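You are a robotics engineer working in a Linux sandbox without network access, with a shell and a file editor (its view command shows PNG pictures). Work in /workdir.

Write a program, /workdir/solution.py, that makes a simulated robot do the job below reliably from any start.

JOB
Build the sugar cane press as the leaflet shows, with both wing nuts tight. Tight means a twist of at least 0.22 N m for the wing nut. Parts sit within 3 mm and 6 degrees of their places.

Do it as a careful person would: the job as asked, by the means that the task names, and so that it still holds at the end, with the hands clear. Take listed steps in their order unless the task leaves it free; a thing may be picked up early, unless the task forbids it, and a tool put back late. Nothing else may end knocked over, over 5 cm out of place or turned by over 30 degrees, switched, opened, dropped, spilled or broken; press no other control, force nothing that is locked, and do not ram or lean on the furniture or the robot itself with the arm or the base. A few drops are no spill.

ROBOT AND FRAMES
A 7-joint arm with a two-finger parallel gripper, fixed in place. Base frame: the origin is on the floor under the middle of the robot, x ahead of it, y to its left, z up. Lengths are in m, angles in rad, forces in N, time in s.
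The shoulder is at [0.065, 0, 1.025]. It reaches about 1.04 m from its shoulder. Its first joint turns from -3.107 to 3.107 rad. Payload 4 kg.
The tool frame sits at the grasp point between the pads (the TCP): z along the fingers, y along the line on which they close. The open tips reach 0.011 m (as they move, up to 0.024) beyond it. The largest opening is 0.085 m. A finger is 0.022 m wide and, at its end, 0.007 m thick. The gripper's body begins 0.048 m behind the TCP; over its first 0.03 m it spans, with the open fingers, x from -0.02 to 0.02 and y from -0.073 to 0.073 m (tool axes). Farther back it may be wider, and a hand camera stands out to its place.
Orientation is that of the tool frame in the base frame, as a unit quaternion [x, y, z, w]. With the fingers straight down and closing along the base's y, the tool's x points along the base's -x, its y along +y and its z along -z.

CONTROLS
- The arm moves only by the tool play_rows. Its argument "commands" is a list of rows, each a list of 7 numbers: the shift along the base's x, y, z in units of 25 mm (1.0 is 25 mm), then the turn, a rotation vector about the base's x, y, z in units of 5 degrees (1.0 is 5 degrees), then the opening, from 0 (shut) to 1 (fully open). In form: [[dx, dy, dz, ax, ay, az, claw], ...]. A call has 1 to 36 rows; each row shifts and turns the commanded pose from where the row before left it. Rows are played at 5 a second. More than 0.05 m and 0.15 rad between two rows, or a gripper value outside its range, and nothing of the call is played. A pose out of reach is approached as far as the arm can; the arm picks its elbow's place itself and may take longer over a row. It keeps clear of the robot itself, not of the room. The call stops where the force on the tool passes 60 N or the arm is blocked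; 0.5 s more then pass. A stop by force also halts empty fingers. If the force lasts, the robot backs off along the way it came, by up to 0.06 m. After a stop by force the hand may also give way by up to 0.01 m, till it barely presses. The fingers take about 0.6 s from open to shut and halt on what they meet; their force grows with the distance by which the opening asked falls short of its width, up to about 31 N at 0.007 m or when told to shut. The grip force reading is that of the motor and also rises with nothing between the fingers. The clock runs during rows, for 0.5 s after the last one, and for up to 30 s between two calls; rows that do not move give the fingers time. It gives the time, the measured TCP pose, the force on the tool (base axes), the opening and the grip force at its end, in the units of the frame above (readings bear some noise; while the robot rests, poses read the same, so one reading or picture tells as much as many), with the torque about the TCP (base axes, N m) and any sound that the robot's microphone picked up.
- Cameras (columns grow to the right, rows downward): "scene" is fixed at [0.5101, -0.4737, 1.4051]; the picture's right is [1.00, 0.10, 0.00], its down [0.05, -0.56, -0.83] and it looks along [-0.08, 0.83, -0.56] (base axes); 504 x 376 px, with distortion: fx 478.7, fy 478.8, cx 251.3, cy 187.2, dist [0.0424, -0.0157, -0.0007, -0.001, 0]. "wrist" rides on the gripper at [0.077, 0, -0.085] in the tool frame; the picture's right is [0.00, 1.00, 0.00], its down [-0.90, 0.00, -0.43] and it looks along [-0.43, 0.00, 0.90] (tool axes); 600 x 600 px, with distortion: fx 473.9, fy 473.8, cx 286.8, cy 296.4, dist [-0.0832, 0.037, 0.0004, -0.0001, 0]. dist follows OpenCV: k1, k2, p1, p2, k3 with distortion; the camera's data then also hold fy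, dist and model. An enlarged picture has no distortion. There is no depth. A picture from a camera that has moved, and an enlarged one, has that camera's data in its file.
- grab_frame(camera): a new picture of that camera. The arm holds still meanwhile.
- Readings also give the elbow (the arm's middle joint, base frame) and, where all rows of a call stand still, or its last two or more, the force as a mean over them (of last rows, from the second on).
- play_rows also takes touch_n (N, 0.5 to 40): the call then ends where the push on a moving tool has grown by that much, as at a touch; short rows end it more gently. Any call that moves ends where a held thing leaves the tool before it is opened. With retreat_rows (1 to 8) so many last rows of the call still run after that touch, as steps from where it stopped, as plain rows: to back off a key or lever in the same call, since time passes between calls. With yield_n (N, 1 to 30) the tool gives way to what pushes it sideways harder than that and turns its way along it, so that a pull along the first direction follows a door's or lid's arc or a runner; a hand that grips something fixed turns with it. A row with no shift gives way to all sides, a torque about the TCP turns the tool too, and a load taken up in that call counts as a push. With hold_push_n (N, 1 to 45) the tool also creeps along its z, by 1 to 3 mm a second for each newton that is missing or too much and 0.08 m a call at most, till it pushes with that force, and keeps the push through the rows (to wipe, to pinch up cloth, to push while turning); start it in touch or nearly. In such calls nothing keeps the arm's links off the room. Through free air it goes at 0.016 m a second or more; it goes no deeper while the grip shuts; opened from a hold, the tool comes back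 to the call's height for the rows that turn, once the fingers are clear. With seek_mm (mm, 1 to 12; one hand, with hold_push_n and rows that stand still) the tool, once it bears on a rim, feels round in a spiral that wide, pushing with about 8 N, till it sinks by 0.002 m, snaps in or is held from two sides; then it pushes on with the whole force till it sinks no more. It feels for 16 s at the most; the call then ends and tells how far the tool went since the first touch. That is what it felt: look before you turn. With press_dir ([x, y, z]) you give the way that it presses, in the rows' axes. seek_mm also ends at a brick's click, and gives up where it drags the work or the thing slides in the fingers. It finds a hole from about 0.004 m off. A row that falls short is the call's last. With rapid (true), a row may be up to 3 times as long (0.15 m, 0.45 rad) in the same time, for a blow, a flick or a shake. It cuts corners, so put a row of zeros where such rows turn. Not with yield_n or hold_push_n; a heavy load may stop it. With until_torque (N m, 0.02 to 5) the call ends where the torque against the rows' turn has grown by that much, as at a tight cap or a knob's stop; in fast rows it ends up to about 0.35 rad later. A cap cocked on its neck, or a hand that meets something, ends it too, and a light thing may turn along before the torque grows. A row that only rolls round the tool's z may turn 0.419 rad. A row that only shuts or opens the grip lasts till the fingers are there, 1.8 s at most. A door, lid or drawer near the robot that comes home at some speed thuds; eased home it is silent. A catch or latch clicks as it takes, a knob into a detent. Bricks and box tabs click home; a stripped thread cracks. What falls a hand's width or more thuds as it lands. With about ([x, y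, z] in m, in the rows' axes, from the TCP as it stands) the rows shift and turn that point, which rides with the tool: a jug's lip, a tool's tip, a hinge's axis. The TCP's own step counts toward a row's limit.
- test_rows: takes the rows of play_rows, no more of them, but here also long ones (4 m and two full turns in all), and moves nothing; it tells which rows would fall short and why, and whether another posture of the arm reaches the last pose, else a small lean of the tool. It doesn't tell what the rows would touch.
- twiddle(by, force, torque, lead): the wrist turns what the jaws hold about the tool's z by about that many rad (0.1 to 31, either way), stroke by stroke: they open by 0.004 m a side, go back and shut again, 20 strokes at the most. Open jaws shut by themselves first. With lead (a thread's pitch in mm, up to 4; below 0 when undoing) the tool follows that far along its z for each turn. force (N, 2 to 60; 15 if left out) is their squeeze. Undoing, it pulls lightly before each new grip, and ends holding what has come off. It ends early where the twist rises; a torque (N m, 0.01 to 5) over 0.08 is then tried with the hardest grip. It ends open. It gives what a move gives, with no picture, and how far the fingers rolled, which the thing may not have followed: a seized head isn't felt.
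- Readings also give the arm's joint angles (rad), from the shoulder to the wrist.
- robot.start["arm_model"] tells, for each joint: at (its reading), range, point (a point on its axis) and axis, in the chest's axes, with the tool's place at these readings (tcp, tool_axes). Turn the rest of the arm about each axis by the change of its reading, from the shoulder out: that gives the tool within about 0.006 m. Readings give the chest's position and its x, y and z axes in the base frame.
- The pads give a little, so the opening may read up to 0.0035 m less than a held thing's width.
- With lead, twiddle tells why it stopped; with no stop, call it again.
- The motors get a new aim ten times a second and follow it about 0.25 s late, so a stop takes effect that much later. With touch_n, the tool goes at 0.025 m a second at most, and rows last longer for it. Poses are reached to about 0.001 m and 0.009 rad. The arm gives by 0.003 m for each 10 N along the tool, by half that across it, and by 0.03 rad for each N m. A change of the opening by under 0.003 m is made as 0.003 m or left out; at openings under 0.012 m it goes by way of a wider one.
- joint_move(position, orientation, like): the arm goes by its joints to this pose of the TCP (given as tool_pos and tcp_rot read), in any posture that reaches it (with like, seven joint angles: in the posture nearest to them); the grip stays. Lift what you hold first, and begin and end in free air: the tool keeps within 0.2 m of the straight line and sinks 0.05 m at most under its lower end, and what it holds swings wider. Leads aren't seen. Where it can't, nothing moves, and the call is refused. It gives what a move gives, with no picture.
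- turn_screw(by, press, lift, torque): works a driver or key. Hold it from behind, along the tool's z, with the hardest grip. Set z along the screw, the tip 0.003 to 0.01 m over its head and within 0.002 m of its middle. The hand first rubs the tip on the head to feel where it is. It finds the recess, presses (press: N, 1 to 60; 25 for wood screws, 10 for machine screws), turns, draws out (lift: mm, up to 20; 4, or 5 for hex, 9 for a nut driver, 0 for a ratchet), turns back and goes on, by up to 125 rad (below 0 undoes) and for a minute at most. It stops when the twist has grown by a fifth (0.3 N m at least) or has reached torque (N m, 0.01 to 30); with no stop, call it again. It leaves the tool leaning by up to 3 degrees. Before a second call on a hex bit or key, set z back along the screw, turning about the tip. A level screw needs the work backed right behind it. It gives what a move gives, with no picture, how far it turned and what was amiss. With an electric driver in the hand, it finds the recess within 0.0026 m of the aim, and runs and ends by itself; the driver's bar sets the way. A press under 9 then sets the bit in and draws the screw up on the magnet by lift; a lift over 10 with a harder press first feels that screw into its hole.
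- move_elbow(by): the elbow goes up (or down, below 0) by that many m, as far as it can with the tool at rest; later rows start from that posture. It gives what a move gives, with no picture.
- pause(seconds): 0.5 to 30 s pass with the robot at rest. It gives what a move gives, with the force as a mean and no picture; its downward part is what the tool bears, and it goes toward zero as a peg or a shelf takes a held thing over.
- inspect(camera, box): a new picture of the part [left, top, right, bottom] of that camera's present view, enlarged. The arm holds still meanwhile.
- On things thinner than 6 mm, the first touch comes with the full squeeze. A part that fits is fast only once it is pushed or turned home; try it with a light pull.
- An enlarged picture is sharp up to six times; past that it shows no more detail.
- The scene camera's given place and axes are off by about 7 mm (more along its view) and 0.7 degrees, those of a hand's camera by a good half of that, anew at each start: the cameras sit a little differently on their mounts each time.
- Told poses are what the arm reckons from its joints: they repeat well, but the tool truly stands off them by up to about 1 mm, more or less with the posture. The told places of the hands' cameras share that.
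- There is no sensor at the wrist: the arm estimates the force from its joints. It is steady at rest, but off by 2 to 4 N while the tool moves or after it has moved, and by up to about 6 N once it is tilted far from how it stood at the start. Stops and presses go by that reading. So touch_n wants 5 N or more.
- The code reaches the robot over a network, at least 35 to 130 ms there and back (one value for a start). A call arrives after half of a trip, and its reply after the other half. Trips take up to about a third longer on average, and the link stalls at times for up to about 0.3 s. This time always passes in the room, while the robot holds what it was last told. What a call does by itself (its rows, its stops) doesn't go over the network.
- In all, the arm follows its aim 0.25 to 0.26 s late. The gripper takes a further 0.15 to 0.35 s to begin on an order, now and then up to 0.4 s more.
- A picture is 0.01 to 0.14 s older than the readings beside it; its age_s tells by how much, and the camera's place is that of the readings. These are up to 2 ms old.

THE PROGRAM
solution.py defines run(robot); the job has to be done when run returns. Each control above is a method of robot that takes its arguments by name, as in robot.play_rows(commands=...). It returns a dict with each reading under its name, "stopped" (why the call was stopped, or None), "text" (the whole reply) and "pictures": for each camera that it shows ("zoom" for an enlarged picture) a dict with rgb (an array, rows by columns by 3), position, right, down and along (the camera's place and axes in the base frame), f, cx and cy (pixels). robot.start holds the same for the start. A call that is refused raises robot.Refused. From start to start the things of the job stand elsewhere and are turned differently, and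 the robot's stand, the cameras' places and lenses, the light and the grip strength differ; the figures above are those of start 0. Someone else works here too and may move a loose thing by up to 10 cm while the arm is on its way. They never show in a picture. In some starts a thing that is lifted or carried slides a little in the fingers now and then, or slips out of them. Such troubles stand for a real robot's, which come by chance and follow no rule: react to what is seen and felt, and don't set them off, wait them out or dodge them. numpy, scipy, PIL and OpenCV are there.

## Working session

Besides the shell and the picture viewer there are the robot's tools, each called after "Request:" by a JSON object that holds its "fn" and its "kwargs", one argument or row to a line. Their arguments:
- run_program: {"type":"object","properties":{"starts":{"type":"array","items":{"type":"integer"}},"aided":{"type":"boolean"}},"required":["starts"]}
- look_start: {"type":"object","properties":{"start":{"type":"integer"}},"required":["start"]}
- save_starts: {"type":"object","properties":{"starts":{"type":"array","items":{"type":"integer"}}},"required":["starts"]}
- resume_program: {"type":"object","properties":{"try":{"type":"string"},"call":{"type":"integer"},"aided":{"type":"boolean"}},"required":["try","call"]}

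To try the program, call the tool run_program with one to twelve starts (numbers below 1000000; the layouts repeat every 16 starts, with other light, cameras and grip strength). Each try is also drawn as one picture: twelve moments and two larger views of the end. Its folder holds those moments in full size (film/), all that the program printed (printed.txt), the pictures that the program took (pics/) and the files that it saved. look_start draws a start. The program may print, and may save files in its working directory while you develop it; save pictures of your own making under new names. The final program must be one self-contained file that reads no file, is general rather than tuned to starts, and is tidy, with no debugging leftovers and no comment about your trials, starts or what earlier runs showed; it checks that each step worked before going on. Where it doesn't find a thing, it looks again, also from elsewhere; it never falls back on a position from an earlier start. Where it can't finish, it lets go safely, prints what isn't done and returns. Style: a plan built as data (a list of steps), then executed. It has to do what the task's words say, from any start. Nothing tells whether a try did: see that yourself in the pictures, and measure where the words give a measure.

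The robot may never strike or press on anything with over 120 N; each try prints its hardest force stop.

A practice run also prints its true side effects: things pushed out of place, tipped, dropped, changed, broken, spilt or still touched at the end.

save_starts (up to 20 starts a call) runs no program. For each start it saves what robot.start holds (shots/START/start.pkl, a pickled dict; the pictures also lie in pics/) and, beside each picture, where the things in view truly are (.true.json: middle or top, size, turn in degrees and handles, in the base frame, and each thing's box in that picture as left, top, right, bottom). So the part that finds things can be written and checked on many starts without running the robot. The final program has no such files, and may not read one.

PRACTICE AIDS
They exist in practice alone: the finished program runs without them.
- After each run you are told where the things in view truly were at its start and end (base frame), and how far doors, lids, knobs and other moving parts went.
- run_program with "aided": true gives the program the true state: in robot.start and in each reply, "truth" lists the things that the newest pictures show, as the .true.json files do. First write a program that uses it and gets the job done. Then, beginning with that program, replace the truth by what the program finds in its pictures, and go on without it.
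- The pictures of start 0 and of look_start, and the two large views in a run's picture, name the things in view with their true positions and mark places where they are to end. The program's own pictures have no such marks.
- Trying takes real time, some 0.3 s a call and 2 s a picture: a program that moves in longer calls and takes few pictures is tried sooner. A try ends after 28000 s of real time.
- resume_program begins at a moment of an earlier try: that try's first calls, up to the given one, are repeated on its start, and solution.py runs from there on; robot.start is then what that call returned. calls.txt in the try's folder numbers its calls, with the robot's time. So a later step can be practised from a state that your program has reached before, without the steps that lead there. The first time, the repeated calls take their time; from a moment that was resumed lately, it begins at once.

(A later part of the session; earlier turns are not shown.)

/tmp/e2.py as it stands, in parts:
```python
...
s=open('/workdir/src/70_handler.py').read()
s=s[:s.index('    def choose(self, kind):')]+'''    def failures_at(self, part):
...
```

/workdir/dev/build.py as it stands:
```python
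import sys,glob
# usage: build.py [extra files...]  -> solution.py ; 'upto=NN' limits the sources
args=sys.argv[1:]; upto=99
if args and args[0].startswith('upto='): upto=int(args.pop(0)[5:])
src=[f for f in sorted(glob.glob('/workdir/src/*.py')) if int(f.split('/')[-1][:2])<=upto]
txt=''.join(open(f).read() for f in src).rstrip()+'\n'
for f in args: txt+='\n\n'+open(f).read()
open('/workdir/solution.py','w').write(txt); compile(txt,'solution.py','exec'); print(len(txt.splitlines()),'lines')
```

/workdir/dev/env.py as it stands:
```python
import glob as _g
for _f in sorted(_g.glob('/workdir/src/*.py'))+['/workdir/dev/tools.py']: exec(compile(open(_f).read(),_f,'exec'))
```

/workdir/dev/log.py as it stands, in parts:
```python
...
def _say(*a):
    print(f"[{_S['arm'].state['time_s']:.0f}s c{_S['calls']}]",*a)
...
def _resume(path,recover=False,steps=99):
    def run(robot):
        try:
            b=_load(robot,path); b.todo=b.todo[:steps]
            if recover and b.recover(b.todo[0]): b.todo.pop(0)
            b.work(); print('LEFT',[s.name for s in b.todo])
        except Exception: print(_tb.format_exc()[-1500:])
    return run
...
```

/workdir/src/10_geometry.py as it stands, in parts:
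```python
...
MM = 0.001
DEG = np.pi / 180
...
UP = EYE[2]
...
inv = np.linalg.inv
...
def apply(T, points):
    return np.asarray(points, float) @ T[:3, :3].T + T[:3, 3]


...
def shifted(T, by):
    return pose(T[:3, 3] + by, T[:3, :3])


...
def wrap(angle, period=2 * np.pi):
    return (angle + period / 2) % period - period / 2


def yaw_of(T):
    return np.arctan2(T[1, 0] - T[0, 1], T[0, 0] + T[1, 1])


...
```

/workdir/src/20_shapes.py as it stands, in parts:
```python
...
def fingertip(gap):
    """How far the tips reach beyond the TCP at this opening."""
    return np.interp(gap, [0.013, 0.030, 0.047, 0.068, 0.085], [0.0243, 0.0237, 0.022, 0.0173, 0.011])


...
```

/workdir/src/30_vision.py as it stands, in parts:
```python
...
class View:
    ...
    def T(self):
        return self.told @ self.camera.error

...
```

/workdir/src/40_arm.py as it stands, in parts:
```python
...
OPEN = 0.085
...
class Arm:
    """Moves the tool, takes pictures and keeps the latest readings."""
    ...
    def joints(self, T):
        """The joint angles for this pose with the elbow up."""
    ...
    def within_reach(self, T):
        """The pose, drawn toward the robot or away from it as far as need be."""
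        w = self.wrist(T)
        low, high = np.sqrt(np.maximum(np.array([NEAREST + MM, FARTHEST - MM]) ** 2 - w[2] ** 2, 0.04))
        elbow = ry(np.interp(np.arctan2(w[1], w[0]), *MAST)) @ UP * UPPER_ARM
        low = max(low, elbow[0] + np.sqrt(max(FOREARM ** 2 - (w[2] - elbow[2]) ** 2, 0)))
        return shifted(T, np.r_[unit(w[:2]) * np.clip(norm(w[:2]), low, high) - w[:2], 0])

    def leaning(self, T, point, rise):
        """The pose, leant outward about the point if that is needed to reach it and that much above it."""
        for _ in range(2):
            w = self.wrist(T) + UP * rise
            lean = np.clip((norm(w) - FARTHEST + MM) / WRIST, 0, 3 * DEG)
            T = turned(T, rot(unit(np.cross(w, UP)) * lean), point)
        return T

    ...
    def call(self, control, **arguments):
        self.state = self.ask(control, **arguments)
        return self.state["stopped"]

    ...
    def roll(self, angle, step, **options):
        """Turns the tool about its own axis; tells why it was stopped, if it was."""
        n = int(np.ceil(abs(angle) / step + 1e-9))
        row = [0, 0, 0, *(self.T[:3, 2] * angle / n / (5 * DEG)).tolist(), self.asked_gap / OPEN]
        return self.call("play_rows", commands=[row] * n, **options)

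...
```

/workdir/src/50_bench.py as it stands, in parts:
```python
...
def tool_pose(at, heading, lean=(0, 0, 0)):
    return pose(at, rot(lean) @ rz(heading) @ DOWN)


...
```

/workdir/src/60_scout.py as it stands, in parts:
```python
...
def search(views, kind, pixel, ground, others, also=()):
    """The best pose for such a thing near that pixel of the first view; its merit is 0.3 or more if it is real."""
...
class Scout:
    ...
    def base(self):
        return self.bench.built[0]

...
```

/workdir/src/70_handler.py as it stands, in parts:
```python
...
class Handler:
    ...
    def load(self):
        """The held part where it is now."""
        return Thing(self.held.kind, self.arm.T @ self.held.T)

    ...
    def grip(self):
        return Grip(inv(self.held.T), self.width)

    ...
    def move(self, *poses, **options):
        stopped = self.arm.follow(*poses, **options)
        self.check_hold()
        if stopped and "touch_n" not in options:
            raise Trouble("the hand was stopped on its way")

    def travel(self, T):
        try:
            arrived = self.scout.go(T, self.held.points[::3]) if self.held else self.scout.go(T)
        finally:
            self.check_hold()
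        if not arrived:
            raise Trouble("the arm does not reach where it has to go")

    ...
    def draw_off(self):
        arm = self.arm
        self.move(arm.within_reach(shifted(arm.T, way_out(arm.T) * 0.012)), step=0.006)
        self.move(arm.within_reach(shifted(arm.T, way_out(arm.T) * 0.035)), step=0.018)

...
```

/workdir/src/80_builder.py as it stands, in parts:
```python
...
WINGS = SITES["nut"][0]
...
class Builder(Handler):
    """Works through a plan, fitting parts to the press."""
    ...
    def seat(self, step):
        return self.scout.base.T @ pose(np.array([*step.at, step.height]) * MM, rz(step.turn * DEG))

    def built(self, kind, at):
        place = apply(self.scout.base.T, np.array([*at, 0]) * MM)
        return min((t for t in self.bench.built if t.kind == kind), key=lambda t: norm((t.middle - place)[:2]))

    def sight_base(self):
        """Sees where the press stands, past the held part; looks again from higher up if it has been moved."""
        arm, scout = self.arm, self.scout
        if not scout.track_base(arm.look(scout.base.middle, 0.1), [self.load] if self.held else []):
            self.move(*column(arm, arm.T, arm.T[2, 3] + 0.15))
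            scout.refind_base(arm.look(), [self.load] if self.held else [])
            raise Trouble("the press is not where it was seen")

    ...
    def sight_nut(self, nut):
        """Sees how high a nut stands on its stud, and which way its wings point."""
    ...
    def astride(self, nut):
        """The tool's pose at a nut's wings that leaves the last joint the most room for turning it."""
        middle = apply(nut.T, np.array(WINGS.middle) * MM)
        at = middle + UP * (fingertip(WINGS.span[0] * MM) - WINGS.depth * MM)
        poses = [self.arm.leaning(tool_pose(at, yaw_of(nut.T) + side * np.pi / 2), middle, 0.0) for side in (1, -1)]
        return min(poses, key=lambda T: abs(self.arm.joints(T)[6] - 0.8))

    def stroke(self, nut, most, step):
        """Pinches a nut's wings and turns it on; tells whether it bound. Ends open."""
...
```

```bash
cd /workdir && export OMP_NUM_THREADS=1 OPENBLAS_NUM_THREADS=1 && timeout 560 python3 dev/p1.py 2>&1 | cut -c1-420
```

```text
0: bu bu <bu t0 r0 w30 l8>8 t0 4s> bu ro ro ro pl bu bu <bu t68 r0 w30 l16>44 t8 3s> bu <nu t80 r27 w12 l2>47 t35 4s> nu <nu t93 r0 w38 l26>50 t18 3s> nu ge ge ge ba
1: bu bu bu <ro t0 r0 w10 l9>9 t0 1s> ro ro <ro t91 r0 w14 l1>0 t90 4s> <ro t90 r0 w41 l45>45 t0 1s> ro pl bu <bu t0 r0 w30 l15>15 t0 2s> bu <bu t70 r0 w30 l32>38 t0 3s> bu nu <nu t89 r-20 w12 l8>55 t35 4s> nu ge ge ge ba
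2: bu bu bu ro ro NO-roller pl bu bu bu <nu t89 r2 w38 l21>50 t18 3s> nu <nu t91 r-3 w38 l24>50 t18 2s> nu ge ge <ge t28 r-0 w48 l10>12 t10 2s> ge ba
3: bu bu bu ro ro ro pl bu bu bu <nu t87 r-4 w38 l27>42 t18 3s> nu <nu t90 r1 w38 l22>50 t18 4s> nu ge ge ge ba
4: bu bu <bu t0 r0 w30 l15>15 t0 2s> bu ro ro ro pl <bu t0 r0 w30 l15>15 t0 2s> bu <bu t73 r-0 w30 l5>60 t8 3s> bu <bu t178 r-0 w21 l46>45 t90 2s> <bu t68 r-0 w30 l30>38 t0 2s> bu <nu t87 r-1 w38 l27>42 t18 3s> nu <nu t88 r-3 w38 l21>50 t18 3s> nu ge ge ge ba
5: bu bu <bu t0 r-0 w30 l15>15 t0 2s> bu ro ro <ro t93 r0 w41 l3>0 t90 2s> <ro t90 r0 w41 l45>45 t0 2s> ro pl <bu t0 r0 w30 l22>22 t0 2s> bu <bu t68 r0 w30 l16>52 t8 4s> bu <bu t178 r0 w21 l53>38 t90 2s> <bu t68 r-0 w30 l30>38 t0 3s> bu <nu t84 r24 w12 l0>49 t35 6s> nu <nu t92 r18 w12 l2>55 t35 4s> nu ge ge <ge t24 r-0 w48 l7>20 t10 2s> ge ba
6: bu bu bu ro ro ro pl bu bu bu <nu t89 r1 w38 l30>42 t18 3s> nu <nu t90 r-0 w12 l0>55 t35 7s> nu ge ge ge ba
7: bu bu bu ro <ro t0 r0 w10 l15>15 t0 1s> ro <ro t91 r-0 w41 l1>0 t90 2s> <ro t90 r-0 w41 l45>45 t0 1s> ro pl bu bu <bu t68 r0 w30 l30>38 t0 3s> bu <nu t82 r27 w12 l7>47 t35 5s> nup3 <nu t90 r-15 w36 l7>48 t35 4s> nu ge ge ge ba
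8: bu bu bu ro ro NO-roller pl bu bu <bu t176 r-0 w30 l56>40 t80 3s> <bu t68 r-0 w30 l30>38 t0 2s> bu <nu t83 r5 w12 l8>48 t35 4s> nu <nu t89 r3 w38 l21>50 t18 3s> nu ge ge ge ba
9: bu bu <bu t0 r0 w30 l15>15 t0 2s> bu <ro t0 r0 w10 l22>22 t0 1s> ro <ro t46 r-0 w41 l9>38 t0 1s> ro <ro t88 r-0 w41 l2>0 t90 2s> <ro t90 r-0 w41 l45>45 t0 1s> ro pl bu bu <bu t68 r-0 w30 l14>60 t8 2s> bu <nu t89 r-19 w12 l8>55 t35 5s> nu <nu t90 r-20 w12 l8>55 t35 6s> nu ge ge ge ba
10: bu bu <bu t0 r-0 w30 l8>8 t0 3s> bu ro <ro t0 r0 w10 l22>22 t0 2s> ro ro pl bu bu <bu t68 r0 w30 l21>13 t70 2s> <bu t68 r-0 w30 l30>38 t0 3s> bu <nu t88 r-2 w38 l21>50 t18 4s> nu [nut t137 STUCK 3s] NO-nut ge ge <ge t29 r0 w48 l9>20 t10 3s> ge ba
11: bu bu bu <ro t89 r0 w41 l1>0 t90 1s> <ro t90 r0 w41 l45>45 t0 1s> ro <ro t90 r0 w41 l33>60 t0 1s> ro NO-roller pl bu bu bu <nu t88 r25 w12 l2>55 t35 3s> nu <nu t90 r-23 w12 l0>55 t35 6s> nu ge ge ge ba
12: bu bu <bu t0 r0 w30 l8>8 t0 2s> bu ro ro NO-roller pl bu bu bu <nu t90 r6 w37 l0>55 t35 2s> nu <nu t93 r0 w12 l15>55 t35 4s> nu ge ge ge ba
13: bu bu bu ro ro ro pl bu bu <bu t71 r-0 w30 l14>53 t16 2s> bu <nu t80 r-28 w12 l2>47 t35 6s> nu <nu t95 r-23 w12 l5>55 t35 5s> nu ge ge ge ba
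14: bu bu bu ro ro ro pl bu bu <bu t179 r0 w21 l59>40 t80 3s> <bu t68 r-0 w30 l30>38 t0 2s> bu <nu t87 r-2 w38 l27>42 t18 3s> nu <nu t89 r1 w38 l29>43 t18 2s> nu ge ge ge ba
15: bu bu bu ro ro <ro t90 r0 w41 l45>45 t0 1s> ro pl bu bu <bu t65 r0 w30 l3>59 t8 3s> bu nu <nu t89 r-9 w37 l6>48 t35 3s> nu ge ge ge ba
```

```bash
cd /workdir && for d in runs/037* runs/041*; do echo -n "$d "; grep -h -m3 "roll " $d/printed.txt | sed 's/.*gf //' | tr '\n' ' '; grep -h "== tighten the left" $d/printed.txt | tr '\n' ' '; echo; done; grep -h -B1 -A6 "call play_rows stop" runs/041_start46/printed.txt | cut -c1-200 | tail -40
```

```text
runs/037_start32 21.4 18.9 20.9 [804s c716] == tighten the left wing nut 
runs/037_start33 28.8 28.2 28.2 [773s c673] == tighten the left wing nut 
runs/037_start34 34.4 34.1 34.7 [929s c711] == tighten the left wing nut 
runs/037_start36 42.9 43.0 43.5 [904s c743] == tighten the left wing nut 
runs/041_start35 23.0 23.6 23.7 [648s c570] == tighten the left wing nut 
runs/041_start37 39.6 38.8 39.4 [828s c682] == tighten the left wing nut 
runs/041_start38 19.9 20.7 20.5 [856s c701] == tighten the left wing nut 
runs/041_start39 22.4 22.9 22.2 [1272s c1220] == tighten the left wing nut 
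runs/041_start40 37.1 37.2 36.6 [897s c728] == tighten the left wing nut 
runs/041_start41 
runs/041_start42 35.4 35.2 35.1 [790s c683] == tighten the left wing nut 
runs/041_start43 
runs/041_start44 
runs/041_start45 37.4 37.1 37.6 [726s c625] == tighten the left wing nut 
runs/041_start46 30.3 30.3 30.0 [711s c590] == tighten the left wing nut 
runs/041_start47 29.2 32.0 25.7 [722s c672] == tighten the left wing nut 
[989s c731]    roll 3.14 gap 38.1>38.1 F [ 3.3 -3.1 -0.6] M [-0.1, 0.38, 0.0] q7 -0.75 q3 0.64 gf 30.9
[999s c736]    call play_rows stop: stopped in row 8: the torque grew by the amount asked; the commanded pose is now the measu F [2.8 0.6 0.7] gap 38.1 q3 0.36 
[999s c736]    roll 3.14 gap 38.1>38.1 F [2.8 0.6 0.7] M [-0.17, 0.34, -0.33] q7 0.21 q3 0.36 gf 30.6
[1000s c738]    nut [ 0.   0.  -0.3] yaw 0.4 lean [0. 0.] height -0.3
[1009s c742]    roll 0.50 gap 38.1>35.7 F [ 2.6 -0.9 -1. ] M [0.06, 0.4, -0.22] q7 -0.21 q3 0.48 gf 17.5
[1010s c744]    nut [ 0.  -0.  -0.1] yaw 26.8 lean [0. 0.] height -0.1
[1013s c746] == fit the back gear
[1020s c753]   study gear score 0.63 moved 0.7 tilt 0 [216.   24.4   0.1] yaw 90.1 lean [-0.   0.3]
```

```bash
cd /workdir && grep -h "roll 0.50\|call play_rows stop" runs/041_start38/printed.txt runs/037_start32/printed.txt runs/041_start39/printed.txt runs/041_start35/printed.txt | cut -c1-170; cat > dev/t6.py <<'EOF'
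_old_roll=Arm.roll
def _roll(s,angle,step,**k):
    if step>0.1: return _old_roll(s,angle,step,**k)
    T0=s.T
    s.call('pause',seconds=1.0); _say('  FIRM start',np.round(s.state['ft_torque'],3).tolist())
    for i in range(14):
        row=[0,0,0,*(s.T[:3,2]*0.02/(5*DEG)).tolist(),s.asked_gap/OPEN]
        s.call('play_rows',commands=[row]*2+[[0]*6+[row[6]]]*3)
        _say(f"  FIRM {yaw_of(inv(T0)@s.T)/DEG:.1f} M {np.round(s.state['ft_torque'],3).tolist()} gap {s.gap*1000:.1f} gf {s.state['grip_force']}")
    return None
Arm.roll=_roll
run=_resume('/workdir/runs/041_start38/ck701.pkl',steps=2)
EOF
python3 dev/build.py dev/log.py dev/t6.py
```

```text
[426s c364]    call play_rows stop: stopped in row 11: the held thing left the tool; the commanded pose is now the measured on F [ 0.9  1.1 -0.7] gap 0.0 q3 -0.14 ['heard
[998s c775]    roll 0.50 gap 38.1>36.7 F [ 1.8  0.2 -0.9] M [0.05, 0.09, 0.1] q7 -0.63 q3 0.23 gf 17.3
[1133s c848]    call play_rows stop: stopped in row 11: the held thing left the tool; the commanded pose is now the measured on F [0.8 0.7 0.7] gap 23.1 q3 0.71 
[1143s c854]    roll 0.50 gap 38.1>35.5 F [-0.1 -2.   1.6] M [-0.3, 0.02, -0.06] q7 -0.47 q3 -0.05 gf 19.8
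[1269s c956]    call play_rows stop: stopped in row 3: the held thing left the tool; the commanded pose is now the measured one F [-0.5  0.9 -1.6] gap 0.0 q3 -0.19 
[930s c784]    call play_rows stop: stopped in row 6: the held thing left the tool; the commanded pose is now the measured one F [-2.3 -1.1 -1.9] gap 24.6 q3 0.16 
[940s c790]    roll 0.50 gap 37.8>34.7 F [-0.7 -1.6 -1.9] M [0.09, 0.03, -0.01] q7 0.56 q3 -0.60 gf 14.6
[1086s c863]    call play_rows stop: stopped in row 4: the held thing left the tool; the commanded pose is now the measured one F [-1.5  0.  -1.3] gap 29.6 q3 -0.00 
[1096s c869]    roll 0.50 gap 37.8>37.8 F [-0.7  0.4 -2. ] M [-0.12, -0.03, 0.16] q7 1.16 q3 -0.52 gf 18.2
[1103s c874]    call play_rows stop: stopped in row 4: the held thing left the tool; the commanded pose is now the measured one F [-0.8  0.5 -1.9] gap 25.4 q3 0.16 
[1112s c880]    roll 0.50 gap 37.8>35.1 F [ 0.7  0.5 -1.3] M [-0.13, 0.18, -0.02] q7 0.81 q3 -0.49 gf 16.1
[337s c334]    call play_rows stop: stopped in row 3: the held thing left the tool; the commanded pose is now the measured one F [-0.3 -0.2 -0.9] gap 0.0 q3 0.39 
[671s c667]    call play_rows stop: stopped in row 3: the held thing left the tool; the commanded pose is now the measured one F [-0.7  0.5 -1. ] gap 18.7 q3 -0.14 
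[785s c757]    call play_rows stop: stopped in row 3: it sank and bears again, or is held from two sides; the commanded pose i F [-1.4 -2.   0.9] gap 29.9 q3 0.32 
[810s c777]    call play_rows stop: stopped in row 6: the held thing left the tool; the commanded pose is now the measured one F [-0.8  0.3 -0.2] gap 0.0 q3 0.09 ['heard:
[910s c877]    call play_rows stop: stopped in row 6: the held thing left the tool; the commanded pose is now the measured one F [-1.5  1.1 -1. ] gap 0.0 q3 0.06 ['heard:
[1130s c1068]    call play_rows stop: stopped in row 20: the held thing left the tool; the commanded pose is now the measured on F [-0.7 -2.4  0.6] gap 0.0 q3 0.15 
[1418s c1294]    roll 0.50 gap 38.1>37.6 F [ 0.  -0.8 -0.1] M [0.09, -0.04, 0.17] q7 -0.86 q3 0.21 gf 20.5
[1427s c1299]    call play_rows stop: stopped in row 3: the held thing left the tool; the commanded pose is now the measured one F [ 0.7 -0.4  0.7] gap 26.0 q3 -0.56 
[1439s c1305]    roll 0.50 gap 38.1>35.2 F [-0.5 -0.4 -0.4] M [0.02, -0.09, -0.03] q7 -0.61 q3 1.09 gf 15.3
[1576s c1378]    call play_rows stop: stopped in row 11: the held thing left the tool; the commanded pose is now the measured on F [-0.4  1.3  0. ] gap 22.9 q3 0.63 
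[1586s c1384]    roll 0.50 gap 38.1>36.1 F [-0.4 -0.1  1.6] M [-0.03, -0.11, 0.1] q7 -0.74 q3 0.00 gf 17.4
[1609s c1406]    call play_rows stop: stopped in row 4: the held thing left the tool; the commanded pose is now the measured one F [ 0.1 -1.  -1.1] gap 1.1 q3 -0.13 
[1798s c1594]    call play_rows stop: stopped in row 3: it sank and bears again, or is held from two sides; the commanded pose i F [ 0.3  0.6 -1.6] gap 18.0 q3 -0.13 
[784s c638]    call play_rows stop: stopped in row 11: the held thing left the tool; the commanded pose is now the measured on F [-1.1 -0.4 -1.1] gap 30.0 q3 0.80 
[794s c644]    roll 0.50 gap 38.0>34.8 F [1.6 0.4 0.5] M [-0.53, 0.14, 0.06] q7 -0.90 q3 0.31 gf 15.0
[931s c716]    call play_rows stop: stopped in row 10: the held thing left the tool; the commanded pose is now the measured on F [-0.6  2.2 -2. ] gap 30.0 q3 0.52 
[941s c722]    roll 0.50 gap 38.0>35.9 F [ 0.9 -2.5  0.3] M [-0.04, 0.09, 0.03] q7 -0.62 q3 -0.09 gf 17.5
2189 lines
```

Request:
{"fn": "resume_program", "kwargs": {
  "try": "041_start38",
  "call": 701
}}

```text
start 38: the program ran to its end; ended at 1189 s after 185 calls; force stops 0; side effects: none; picture: runs/044_start38/film.png
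truly, at the start (base frame, m): red press base middle [0.486, -0.034, 0.817], turned -89.0 degrees; brass bush middle [0.285, 0.183, 0.762], turned -143.0 degrees; brass bush middle [0.294, 0.237, 0.762], turned 82.0 degrees; fluted roller middle [0.485, 0.255, 0.816], turned 171.0 degrees; iron gear middle [0.377, -0.225, 0.758], turned -142.0 degrees; brass bush middle [0.398, 0.346, 0.762], turned 57.0 degrees; brass bush middle [0.488, 0.353, 0.762], turned -4.0 degrees; fluted roller middle [0.567, 0.389, 0.816], turned -23.0 degrees; iron gear middle [0.277, -0.257, 0.756], turned -135.0 degrees; brass bush middle [0.542, 0.3, 0.762], turned 156.0 degrees; brass bush middle [0.613, 0.246, 0.762], turned -46.0 degrees; fluted roller middle [0.562, 0.151, 0.816], turned 128.0 degrees; iron gear middle [0.43, -0.406, 0.758], turned -104.0 degrees; red top plate middle [0.568, -0.303, 0.766], turned -89.0 degrees; turning bar middle [0.336, -0.036, 0.787], turned -89.0 degrees; wing nut middle [0.597, -0.045, 0.76], turned -144.0 degrees
truly, at the end (base frame, m): red press base middle [0.486, -0.034, 0.817], turned -89.0 degrees; fluted roller middle [0.481, -0.003, 0.84], turned 104.0 degrees; iron gear middle [0.377, -0.225, 0.758], turned -142.0 degrees; brass bush middle [0.482, -0.066, 0.866], turned -120.0 degrees; brass bush middle [0.482, -0.003, 0.866], turned -4.0 degrees; fluted roller middle [0.482, -0.066, 0.84], turned -79.0 degrees; iron gear middle [0.275, -0.258, 0.755], turned -135.0 degrees; brass bush middle [0.512, -0.035, 0.866], turned 163.0 degrees; fluted roller middle [0.511, -0.035, 0.84], turned 92.0 degrees; iron gear middle [0.43, -0.406, 0.758], turned -104.0 degrees; red top plate middle [0.497, -0.035, 0.862], turned -90.0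 degrees; turning bar middle [0.336, -0.036, 0.787], turned -89.0 degrees; wing nut middle [0.497, -0.126, 0.879], turned 75.0 degrees; wing nut middle [0.495, 0.058, 0.879], turned -105.0 degrees; green work board middle [0.451, -0.035, 0.756], turned -89.0 degrees; bar rest middle [0.34, -0.036, 0.762], turned -89.0 degrees
 -1.06 q3 0.26 gf 20.5
[1052s c811]    roll 3.09 gap 38.1>38.1 F [-2.4  3.   0.3] M [0.07, 0.25, 0.32] q7 -0.82 q3 0.61 gf 20.4
[1062s c816]    roll 3.14 gap 38.1>38.1 F [-3.5  3.4  1.2] M [-0.43, 0.11, 0.16] q7 -0.77 q3 0.73 gf 20.4
[1071s c821]    roll 3.04 gap 38.1>38.1 F [-3.1 -1.   1.5] M [-0.23, -0.25, 0.06] q7 -0.74 q3 0.55 gf 19.9
[1082s c826]    roll 3.14 gap 38.1>38.1 F [-3.3  2.1  1.2] M [-0.33, 0.22, 0.12] q7 -0.67 q3 0.72 gf 19.9
[1092s c831]    roll 3.13 gap 38.1>38.1 F [-3.4  0.9  0.4] M [-0.19, 0.22, 0.14] q7 -0.68 q3 0.69 gf 20.2
[1102s c836]    roll 3.13 gap 38.1>38.1 F [-2.3 -3.2  0.5] M [0.04, 0.07, 0.17] q7 -0.64 q3 0.72 gf 20.0
[1113s c841]    roll 3.14 gap 38.1>38.1 F [-3.6  4.9  1.2] M [-0.28, 0.19, 0.11] q7 -0.65 q3 0.68 gf 19.9
[1123s c846]    roll 3.14 gap 38.1>38.1 F [-1.4 -1.   0.7] M [-0.37, 0.16, 0.06] q7 -0.65 q3 0.73 gf 20.7
[1133s c851]    roll 3.14 gap 38.1>38.1 F [-4.7  1.3  0.6] M [0.0, -0.03, 0.09] q7 -0.65 q3 0.70 gf 20.3
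[1144s c856]    roll 3.14 gap 38.1>38.1 F [-3.8  2.3  0.4] M [-0.16, 0.01, 0.07] q7 -0.68 q3 0.69 gf 20.0
[1155s c861]    call play_rows stop: stopped in row 11: the held thing left the tool; the commanded pose is now the measured on F [0.5 0.  0.1] gap 28.7 q3 0.62 
[1155s c861]    roll 3.13 gap 38.1>28.7 F [0.5 0.  0.1] M [-0.24, 0.02, 0.07] q7 -0.55 q3 0.62 gf 0.1
[1156s c863]    nut [-0.   0.1 -0.5] yaw 55.0 lean [0. 0.] height -0.5
[1161s c867]    call pause stop:  F [3.9 2.7 0.8] gap 38.1 q3 -0.14 
[1161s c867]   FIRM start [-0.33, 0.23, 0.06]
[1163s c868]   FIRM 2.2 M [-0.34, 0.15, 0.19] gap 38.1 gf 19.9
[1164s c869]   FIRM 4.3 M [-0.08, 0.31, 0.13] gap 38.1 gf 20.1
[1166s c870]   FIRM 6.7 M [-0.2, 0.12, 0.12] gap 38.1 gf 20.6
[1168s c871]   FIRM 9.0 M [-0.1, 0.12, 0.06] gap 38.1 gf 20.2
[1169s c872]   FIRM 11.4 M [-0.16, 0.11, 0.08] gap 38.1 gf 20.4
[1171s c873]   FIRM 13.6 M [-0.09, 0.14, 0.06] gap 38.1 gf 20.0
[1172s c874]   FIRM 16.1 M [-0.21, 0.16, 0.26] gap 37.6 gf 19.5
[1174s c875]   FIRM 18.6 M [-0.21, 0.13, 0.11] gap 37.6 gf 18.5
[1176s c876]   FIRM 20.8 M [-0.21, 0.03, 0.22] gap 37.2 gf 18.1
[1177s c877]   FIRM 22.9 M [-0.17, 0.14, 0.16] gap 36.7 gf 17.4
[1179s c878]   FIRM 25.6 M [-0.17, 0.08, 0.19] gap 36.4 gf 16.9
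[1181s c879]   FIRM 27.8 M [-0.3, 0.12, 0.0] gap 36.0 gf 15.2
[1182s c880]   FIRM 30.3 M [-0.34, 0.09, -0.06] gap 35.5 gf 19.7
[1184s c881]   FIRM 32.4 M [-0.11, -0.05, 0.02] gap 34.8 gf 18.6
[1185s c883]    nut [-0.1  0.1 -0.5] yaw 29.5 lean [0. 0.] height -0.5
LEFT []
```

```bash
cd /workdir && grep -v "study\|scan" runs/044_start38/printed.txt | cut -c1-140 | head -48; ls runs/044_start38; grep -n -i "twist\|tight\|torque" -r start0/*.* 2>/dev/null | head
```

```text
[856s c701] == tighten the left wing nut
[858s c703]    track_base base 0.64 shift [ 0.2  0.2 -0. ] turn [-0.   0.   0.1]
[858s c704]    nut [-0.1  0.1  0.4] yaw -0.1 lean [-0.9 -0. ] height 7.1
[862s c705]    guarded8 free left [ 0.9 -0.1 -0.5] F [0.7 1.3 1.2]
[867s c709]    roll 1.84 gap 38.1>38.1 F [ 2.2  3.9 -0.4] M [-0.23, -0.04, 0.08] q7 -1.43 q3 0.95 gf 20.9
[875s c714]    roll 2.33 gap 38.1>38.1 F [-0.5  1.2  0.1] M [-0.14, -0.06, 0.05] q7 -0.90 q3 0.48 gf 20.9
[884s c719]    roll 3.14 gap 38.1>38.1 F [-5.4  1.3 -0.5] M [-0.07, 0.17, 0.11] q7 -0.77 q3 0.75 gf 20.5
[896s c724]    roll 3.04 gap 38.1>38.1 F [-4.8  4.3 -0.3] M [-0.35, 0.0, 0.03] q7 -0.74 q3 0.57 gf 20.2
[906s c729]    roll 3.14 gap 38.1>38.1 F [-5.8  5.4  0.9] M [-0.31, 0.12, 0.21] q7 -0.65 q3 0.72 gf 20.2
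[916s c734]    roll 3.14 gap 38.1>38.1 F [-4.5  0.6  1.4] M [-0.17, -0.02, 0.27] q7 -0.63 q3 0.76 gf 20.6
[926s c739]    roll 3.14 gap 38.1>38.1 F [-1.7  2.6  0.4] M [-0.2, 0.35, 0.09] q7 -0.65 q3 0.73 gf 21.0
[935s c744]    roll 3.14 gap 38.1>38.1 F [-2.  -0.8  1. ] M [0.04, 0.18, 0.18] q7 -0.66 q3 0.71 gf 20.6
[945s c749]    roll 3.12 gap 38.1>38.1 F [-2.4  0.6  0.9] M [-0.32, 0.14, 0.04] q7 -0.62 q3 0.74 gf 20.8
[956s c754]    roll 3.14 gap 38.1>38.1 F [-5.4  1.6  0.3] M [-0.19, 0.11, 0.13] q7 -0.64 q3 0.72 gf 20.4
[966s c759]    roll 3.14 gap 38.1>38.1 F [-3.8  0.1  0.2] M [-0.26, 0.1, 0.14] q7 -0.67 q3 0.70 gf 20.6
[978s c764]    roll 3.12 gap 38.1>38.1 F [-1.9  0.2  0.4] M [-0.46, 0.05, 0.2] q7 -0.62 q3 0.72 gf 20.3
[988s c769]    call play_rows stop: stopped in row 11: the held thing left the tool; the commanded pose is now the measured on F [-1.7  0.  
[988s c769]    roll 3.14 gap 38.1>27.2 F [-1.7  0.  -0.3] M [-0.53, 0.38, 0.0] q7 -0.65 q3 0.70 gf 2.9
[990s c771]    nut [-0.3 -0.1 -0.4] yaw 40.4 lean [0. 0.] height -0.4
[995s c775]    call pause stop:  F [ 1.9  0.  -0.3] gap 38.1 q3 0.17 
[995s c775]   FIRM start [-0.19, 0.15, 0.2]
[997s c776]   FIRM 2.3 M [-0.21, 0.15, 0.38] gap 38.1 gf 20.6
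[998s c777]   FIRM 4.5 M [-0.02, 0.04, 0.41] gap 38.1 gf 20.3
[1000s c778]   FIRM 6.7 M [-0.14, 0.07, 0.28] gap 38.1 gf 20.8
[1002s c779]   FIRM 9.2 M [-0.27, 0.04, 0.36] gap 38.1 gf 20.3
[1003s c780]   FIRM 11.5 M [-0.06, 0.19, 0.2] gap 38.1 gf 20.0
[1005s c781]   FIRM 13.9 M [-0.36, 0.28, 0.18] gap 38.1 gf 19.9
[1006s c782]   FIRM 15.8 M [-0.21, 0.12, 0.17] gap 37.6 gf 19.1
[1008s c783]   FIRM 18.4 M [-0.13, 0.32, 0.15] gap 37.6 gf 19.2
[1010s c784]   FIRM 20.7 M [-0.17, 0.23, 0.09] gap 37.2 gf 17.9
[1011s c785]   FIRM 23.0 M [-0.16, 0.09, -0.01] gap 36.7 gf 17.2
[1013s c786]   FIRM 25.8 M [-0.26, -0.02, -0.03] gap 36.4 gf 17.3
[1014s c787]   FIRM 27.9 M [0.08, 0.03, 0.06] gap 36.0 gf 15.4
[1016s c788]   FIRM 30.2 M [0.07, 0.1, -0.01] gap 35.5 gf 19.3
[1018s c789]   FIRM 32.6 M [-0.04, 0.0, -0.11] gap 34.8 gf 17.9
[1019s c791]    nut [ 0.  -0.1 -0.7] yaw 29.3 lean [0. 0.] height -0.7
[1021s c793] == tighten the right wing nut
[1024s c795]    track_base base 0.65 shift [ 0.1 -0.1 -0. ] turn [ 0.   0.  -0.2]
[1024s c796]    nut [ 0.2  0.3 -0.1] yaw -0.0 lean [0.9 0.3] height 6.6
[1027s c797]    guarded8 free left [ 0.7  1.1 -0.2] F [1.9 0.5 0.7]
[1034s c801]    roll 2.40 gap 38.1>38.1 F [3.3 3.5 0.5] M [-0.23, 0.27, 0.26] q7 -1.54 q3 1.02 gf 20.7
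[1042s c806]    roll 2.23 gap 38.1>38.1 F [-1.7  1.5  0.4] M [-0.25, -0.01, 0.2] q7 -1.06 q3 0.26 gf 20.5
[1052s c811]    roll 3.09 gap 38.1>38.1 F [-2.4  3.   0.3] M [0.07, 0.25, 0.32] q7 -0.82 q3 0.61 gf 20.4
[1062s c816]    roll 3.14 gap 38.1>38.1 F [-3.5  3.4  1.2] M [-0.43, 0.11, 0.16] q7 -0.77 q3 0.73 gf 20.4
[1071s c821]    roll 3.04 gap 38.1>38.1 F [-3.1 -1.   1.5] M [-0.23, -0.25, 0.06] q7 -0.74 q3 0.55 gf 19.9
[1082s c826]    roll 3.14 gap 38.1>38.1 F [-3.3  2.1  1.2] M [-0.33, 0.22, 0.12] q7 -0.67 q3 0.72 gf 19.9
[1092s c831]    roll 3.13 gap 38.1>38.1 F [-3.4  0.9  0.4] M [-0.19, 0.22, 0.14] q7 -0.68 q3 0.69 gf 20.2
[1102s c836]    roll 3.13 gap 38.1>38.1 F [-2.3 -3.2  0.5] M [0.04, 0.07, 0.17] q7 -0.64 q3 0.72 gf 20.0
calls.txt
ck701.pkl
ck793.pkl
film
film.png
pics
printed.txt
solution.py
v0703_track_base.jpg
v0704_nut.jpg
v0771_nut.jpg
v0791_nut.jpg
v0795_track_base.jpg
v0796_nut.jpg
v0863_nut.jpg
v0883_nut.jpg
```

```bash
cd /workdir && cat > dev/t6.py <<'EOF'
def _tighten(self,step):
    arm, nut, seat_height = self.arm, self.built("nut", step.at), self.seat(step)[2, 3]
    arm.asked_gap = WINGS.span[0] * MM + 9 * MM
    self.travel(arm.within_reach(shifted(self.astride(nut), UP * 0.035)))
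    self.sight_base(); self.sight_nut(nut)
    self.move(self.astride(nut), step=0.003, touch_n=8)
    for _ in range(30):
        bound=self.stroke(nut,np.pi,0.3); nut.T[2, 3] = max(nut.T[2, 3], seat_height)
        if bound:
            self.sight_nut(nut)
            if nut.T[2, 3] < seat_height + 1.5 * MM: break
    self.draw_off()
    left=step.at[0]<0
    ny=lambda:wrap(yaw_of(inv(self.scout.base.T)@nut.T),np.pi)/DEG
    self.sight_nut(nut); _say('NUT YAW',ny())
    gap=0.021 if left else 0.024
    at=apply(nut.T,UP*(fingertip(0.02)+0.004))
    T=min([arm.leaning(tool_pose(at,yaw_of(nut.T)+a),at,0) for a in (0,np.pi)],key=lambda T:abs(arm.joints(T)[6]-0.5))
    arm.grip(gap)
    back = arm.joints(arm.T)[6] - arm.joints(T)[6]
    arm.roll(back + wrap(yaw_of(inv(arm.T) @ T) - back), 0.4)
    self.move(shifted(T,UP*0.025)); self.sight_nut(nut); self.move(T,step=0.003,touch_n=8)
    if not left: arm.grip(0)
    T0=arm.T; s=arm
    s.call('pause',seconds=1.0); _say('  FIRM start',np.round(s.state['ft_torque'],3).tolist(),s.gap)
    m0=s.state['ft_torque'][2]
    for i in range(30):
        row=[0,0,0,*(s.T[:3,2]*(0.06 if i<4 else 0.02)/(5*DEG)).tolist(),s.asked_gap/OPEN]
        s.call('play_rows',commands=[row]*2+[[0]*6+[row[6]]]*3)
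        _say(f"  FIRM {yaw_of(inv(T0)@s.T)/DEG:.1f} M {np.round(s.state['ft_torque'],3).tolist()} F {np.array(s.state['ft_force'])} gap {s.gap*1000:.1f} gf {s.state['grip_force']}")
        if i%4==3:
            with suppress(Trouble): self.sight_nut(nut); _say('NUT YAW',ny())
        if s.state['ft_torque'][2]-m0>1.0: break
    arm.roll(-0.2,0.1); arm.grip(0.03); self.draw_off(); self.sight_base(); self.sight_nut(nut); _say('NUT YAW',ny())
Builder.tighten=_tighten
run=_resume('/workdir/runs/041_start38/ck701.pkl',steps=2)
EOF
python3 dev/build.py dev/log.py dev/t6.py; cat > dev/n1.py <<'EOF'
exec(open('dev/env.py').read())
import re
for d in sorted(glob.glob('runs/037*')+glob.glob('runs/041*')):
    cks=sorted(glob.glob(d+'/ck*.pkl'),key=lambda f:int(re.findall(r'\d+',f)[-1])); t=open(d+'/printed.txt').read()
    m=re.search(r'c(\d+)\] == tighten the left',t)
    if not m: continue
    out=d[-2:]+' gf '+re.search(r'roll .* gf (\S+)',t)[1]
    for f in (f'{d}/ck{m[1]}.pkl',cks[-1]):
        st=pickle.load(open(f,'rb')); B=st['built'][0][1]
        out+=' | '+str([round(wrap(yaw_of(inv(B)@T),np.pi)/DEG) for k,T,*_ in st['built'] if k=='nut'])
    print(out)
EOF
python3 dev/n1.py
```

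```text
2213 lines
32 gf 21.4 | [0, -1] | [-17, -14]
33 gf 28.8 | [1, -1] | [-24, -24]
34 gf 34.4 | [0, 1] | [-23, -19]
36 gf 42.9 | [1, 0] | [-28, -29]
35 gf 23.0 | [-1, 1] | [-20, -16]
37 gf 39.6 | [0, 0] | [-23, -27]
38 gf 19.9 | [1, 0] | [-17, -16]
39 gf 22.4 | [0, 1] | [-17, -13]
40 gf 37.1 | [0, 0] | [-24, -25]
42 gf 35.4 | [1, -1] | [-23, -22]
45 gf 37.4 | [0, 1] | [-29, -28]
46 gf 30.3 | [-1, 0] | [-25, -22]
47 gf 29.2 | [1, 1] | [-22, -24]
```

Request:
{"fn": "resume_program", "kwargs": {
  "try": "041_start38",
  "call": 701
}}

```text
start 38: the program ran to its end; ended at 1266 s after 246 calls; force stops 0; side effects: none; picture: runs/045_start38/film.png
truly, at the start (base frame, m): red press base middle [0.486, -0.034, 0.817], turned -89.0 degrees; brass bush middle [0.285, 0.183, 0.762], turned -143.0 degrees; brass bush middle [0.294, 0.237, 0.762], turned 82.0 degrees; fluted roller middle [0.485, 0.255, 0.816], turned 171.0 degrees; iron gear middle [0.377, -0.225, 0.758], turned -142.0 degrees; brass bush middle [0.398, 0.346, 0.762], turned 57.0 degrees; brass bush middle [0.488, 0.353, 0.762], turned -4.0 degrees; fluted roller middle [0.567, 0.389, 0.816], turned -23.0 degrees; iron gear middle [0.277, -0.257, 0.756], turned -135.0 degrees; brass bush middle [0.542, 0.3, 0.762], turned 156.0 degrees; brass bush middle [0.613, 0.246, 0.762], turned -46.0 degrees; fluted roller middle [0.562, 0.151, 0.816], turned 128.0 degrees; iron gear middle [0.43, -0.406, 0.758], turned -104.0 degrees; red top plate middle [0.568, -0.303, 0.766], turned -89.0 degrees; turning bar middle [0.336, -0.036, 0.787], turned -89.0 degrees; wing nut middle [0.597, -0.045, 0.76], turned -144.0 degrees
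truly, at the end (base frame, m): red press base middle [0.486, -0.034, 0.817], turned -90.0 degrees; fluted roller middle [0.481, -0.003, 0.84], turned 104.0 degrees; iron gear middle [0.377, -0.225, 0.758], turned -142.0 degrees; brass bush middle [0.481, -0.066, 0.866], turned -120.0 degrees; brass bush middle [0.481, -0.003, 0.866], turned -4.0 degrees; fluted roller middle [0.481, -0.066, 0.84], turned -79.0 degrees; iron gear middle [0.275, -0.257, 0.755], turned -135.0 degrees; brass bush middle [0.511, -0.035, 0.866], turned 163.0 degrees; fluted roller middle [0.511, -0.035, 0.84], turned 92.0 degrees; iron gear middle [0.43, -0.406, 0.758], turned -104.0 degrees; red top plate middle [0.496, -0.034, 0.862], turned -90.0 degrees; turning bar middle [0.336, -0.036, 0.787], turned -89.0 degrees; wing nut middle [0.497, -0.126, 0.879], turned 27.0 degrees; wing nut middle [0.495, 0.058, 0.879], turned -146.0 degrees; green work board middle [0.451, -0.034, 0.756], turned -89.0 degrees; bar rest middle [0.34, -0.035, 0.762], turned -89.0 degrees
6.3 gf 25.7
[1227s c917]   FIRM 45.1 M [-0.15, -0.05, 0.39] F [ 1.4 -0.2  0.7] gap 16.8 gf 25.8
[1227s c918]    nut [-0.2  0.1  0.1] yaw 125.0 lean [0. 0.] height -0.2
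[1227s c918] NUT YAW -33.12809188275042
[1229s c919]   FIRM 47.3 M [-0.53, 0.1, 0.51] F [1.2 0.6 1. ] gap 16.8 gf 25.6
[1230s c920]   FIRM 49.6 M [-0.84, 0.22, 0.62] F [1.1 2.4 0.7] gap 16.8 gf 25.8
[1232s c921]   FIRM 51.7 M [0.03, 0.04, 0.57] F [ 1.3 -0.2  1.3] gap 17.2 gf 26.0
[1233s c922]   FIRM 53.9 M [0.06, -0.16, 0.54] F [-0.6 -0.1  1. ] gap 17.2 gf 25.1
[1233s c923]    nut [-0.1  0.1 -0.2] yaw -7.5 lean [0. 0.] height -0.4
[1233s c923] NUT YAW -40.594599576634934
[1235s c924]   FIRM 56.1 M [-0.29, -0.08, 0.72] F [1.2 1.6 0.2] gap 17.2 gf 25.7
[1237s c925]   FIRM 58.4 M [-0.57, 0.35, 0.79] F [ 2.3  1.2 -0.8] gap 17.7 gf 26.0
[1239s c926]   FIRM 60.7 M [-0.46, 0.37, 0.88] F [2.  0.3 0.3] gap 17.7 gf 25.9
[1240s c927]   FIRM 63.0 M [0.03, -0.08, 0.85] F [1.8 1.6 0.9] gap 17.7 gf 25.6
[1240s c928]    nut [-0.2 -0.3  0.1] yaw 171.9 lean [0. 0.] height -0.3
[1240s c928] NUT YAW -48.731069859386956
[1242s c929]   FIRM 65.3 M [-0.39, 0.35, 0.76] F [0.6 1.4 1.9] gap 18.0 gf 25.5
[1244s c930]   FIRM 67.4 M [-0.31, 0.25, 0.93] F [1.7 0.6 0.3] gap 18.4 gf 25.6
[1246s c931]   FIRM 69.6 M [-0.1, 0.0, 1.02] F [0.9 0.  0. ] gap 18.9 gf 25.2
[1247s c932]   FIRM 71.9 M [-0.06, -0.23, 0.97] F [2.4 1.6 0.2] gap 19.6 gf 26.3
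[1247s c933]    nut [ 0.1 -0.1 -0.1] yaw -5.0 lean [0. 0.] height -0.5
[1247s c933] NUT YAW -53.75268287537576
[1249s c934]   FIRM 74.2 M [0.18, -0.13, 0.98] F [ 1.1 -0.5 -0.1] gap 20.4 gf 26.6
[1251s c935]   FIRM 76.5 M [-0.08, 0.08, 1.05] F [ 2.3  0.2 -0.8] gap 20.7 gf 26.0
[1252s c936]   FIRM 78.6 M [-0.05, -0.35, 1.03] F [-0.8 -0.5  1. ] gap 21.3 gf 26.1
[1254s c937]   FIRM 80.8 M [-0.28, 0.32, 1.03] F [ 0.6 -0.5  1.9] gap 21.6 gf 25.8
[1254s c938]    nut [0.2 0.2 0.1] yaw -5.8 lean [0. 0.] height -0.4
[1254s c938] NUT YAW -59.544485561179
[1256s c939]   FIRM 83.2 M [0.07, -0.27, 0.95] F [-0.4 -1.1  0.7] gap 21.9 gf 25.7
[1258s c940]   FIRM 85.5 M [-0.42, 0.28, 1.05] F [ 2.8  0.9 -0.5] gap 22.4 gf 25.8
[1260s c941]    roll -0.20 gap 22.4>16.8 F [ 1.   1.4 -1. ] M [-0.06, -0.17, 0.3] q7 -0.36 q3 -1.00 gf 25.8
[1263s c943]    SHORT [-0.1 -1.4  1.7] [-0.9  0.7 -1.   1.7  0.7  1.1 -0.3]
[1264s c945]    track_base base 0.65 shift [ 0.2 -0.  -0. ] turn [ 0.  -0.  -0.1]
[1264s c946]    nut [0.1 0.1 0.2] yaw -3.4 lean [ 0. -0.] height -0.2
[1264s c946] NUT YAW -62.91249291318766
LEFT []
```

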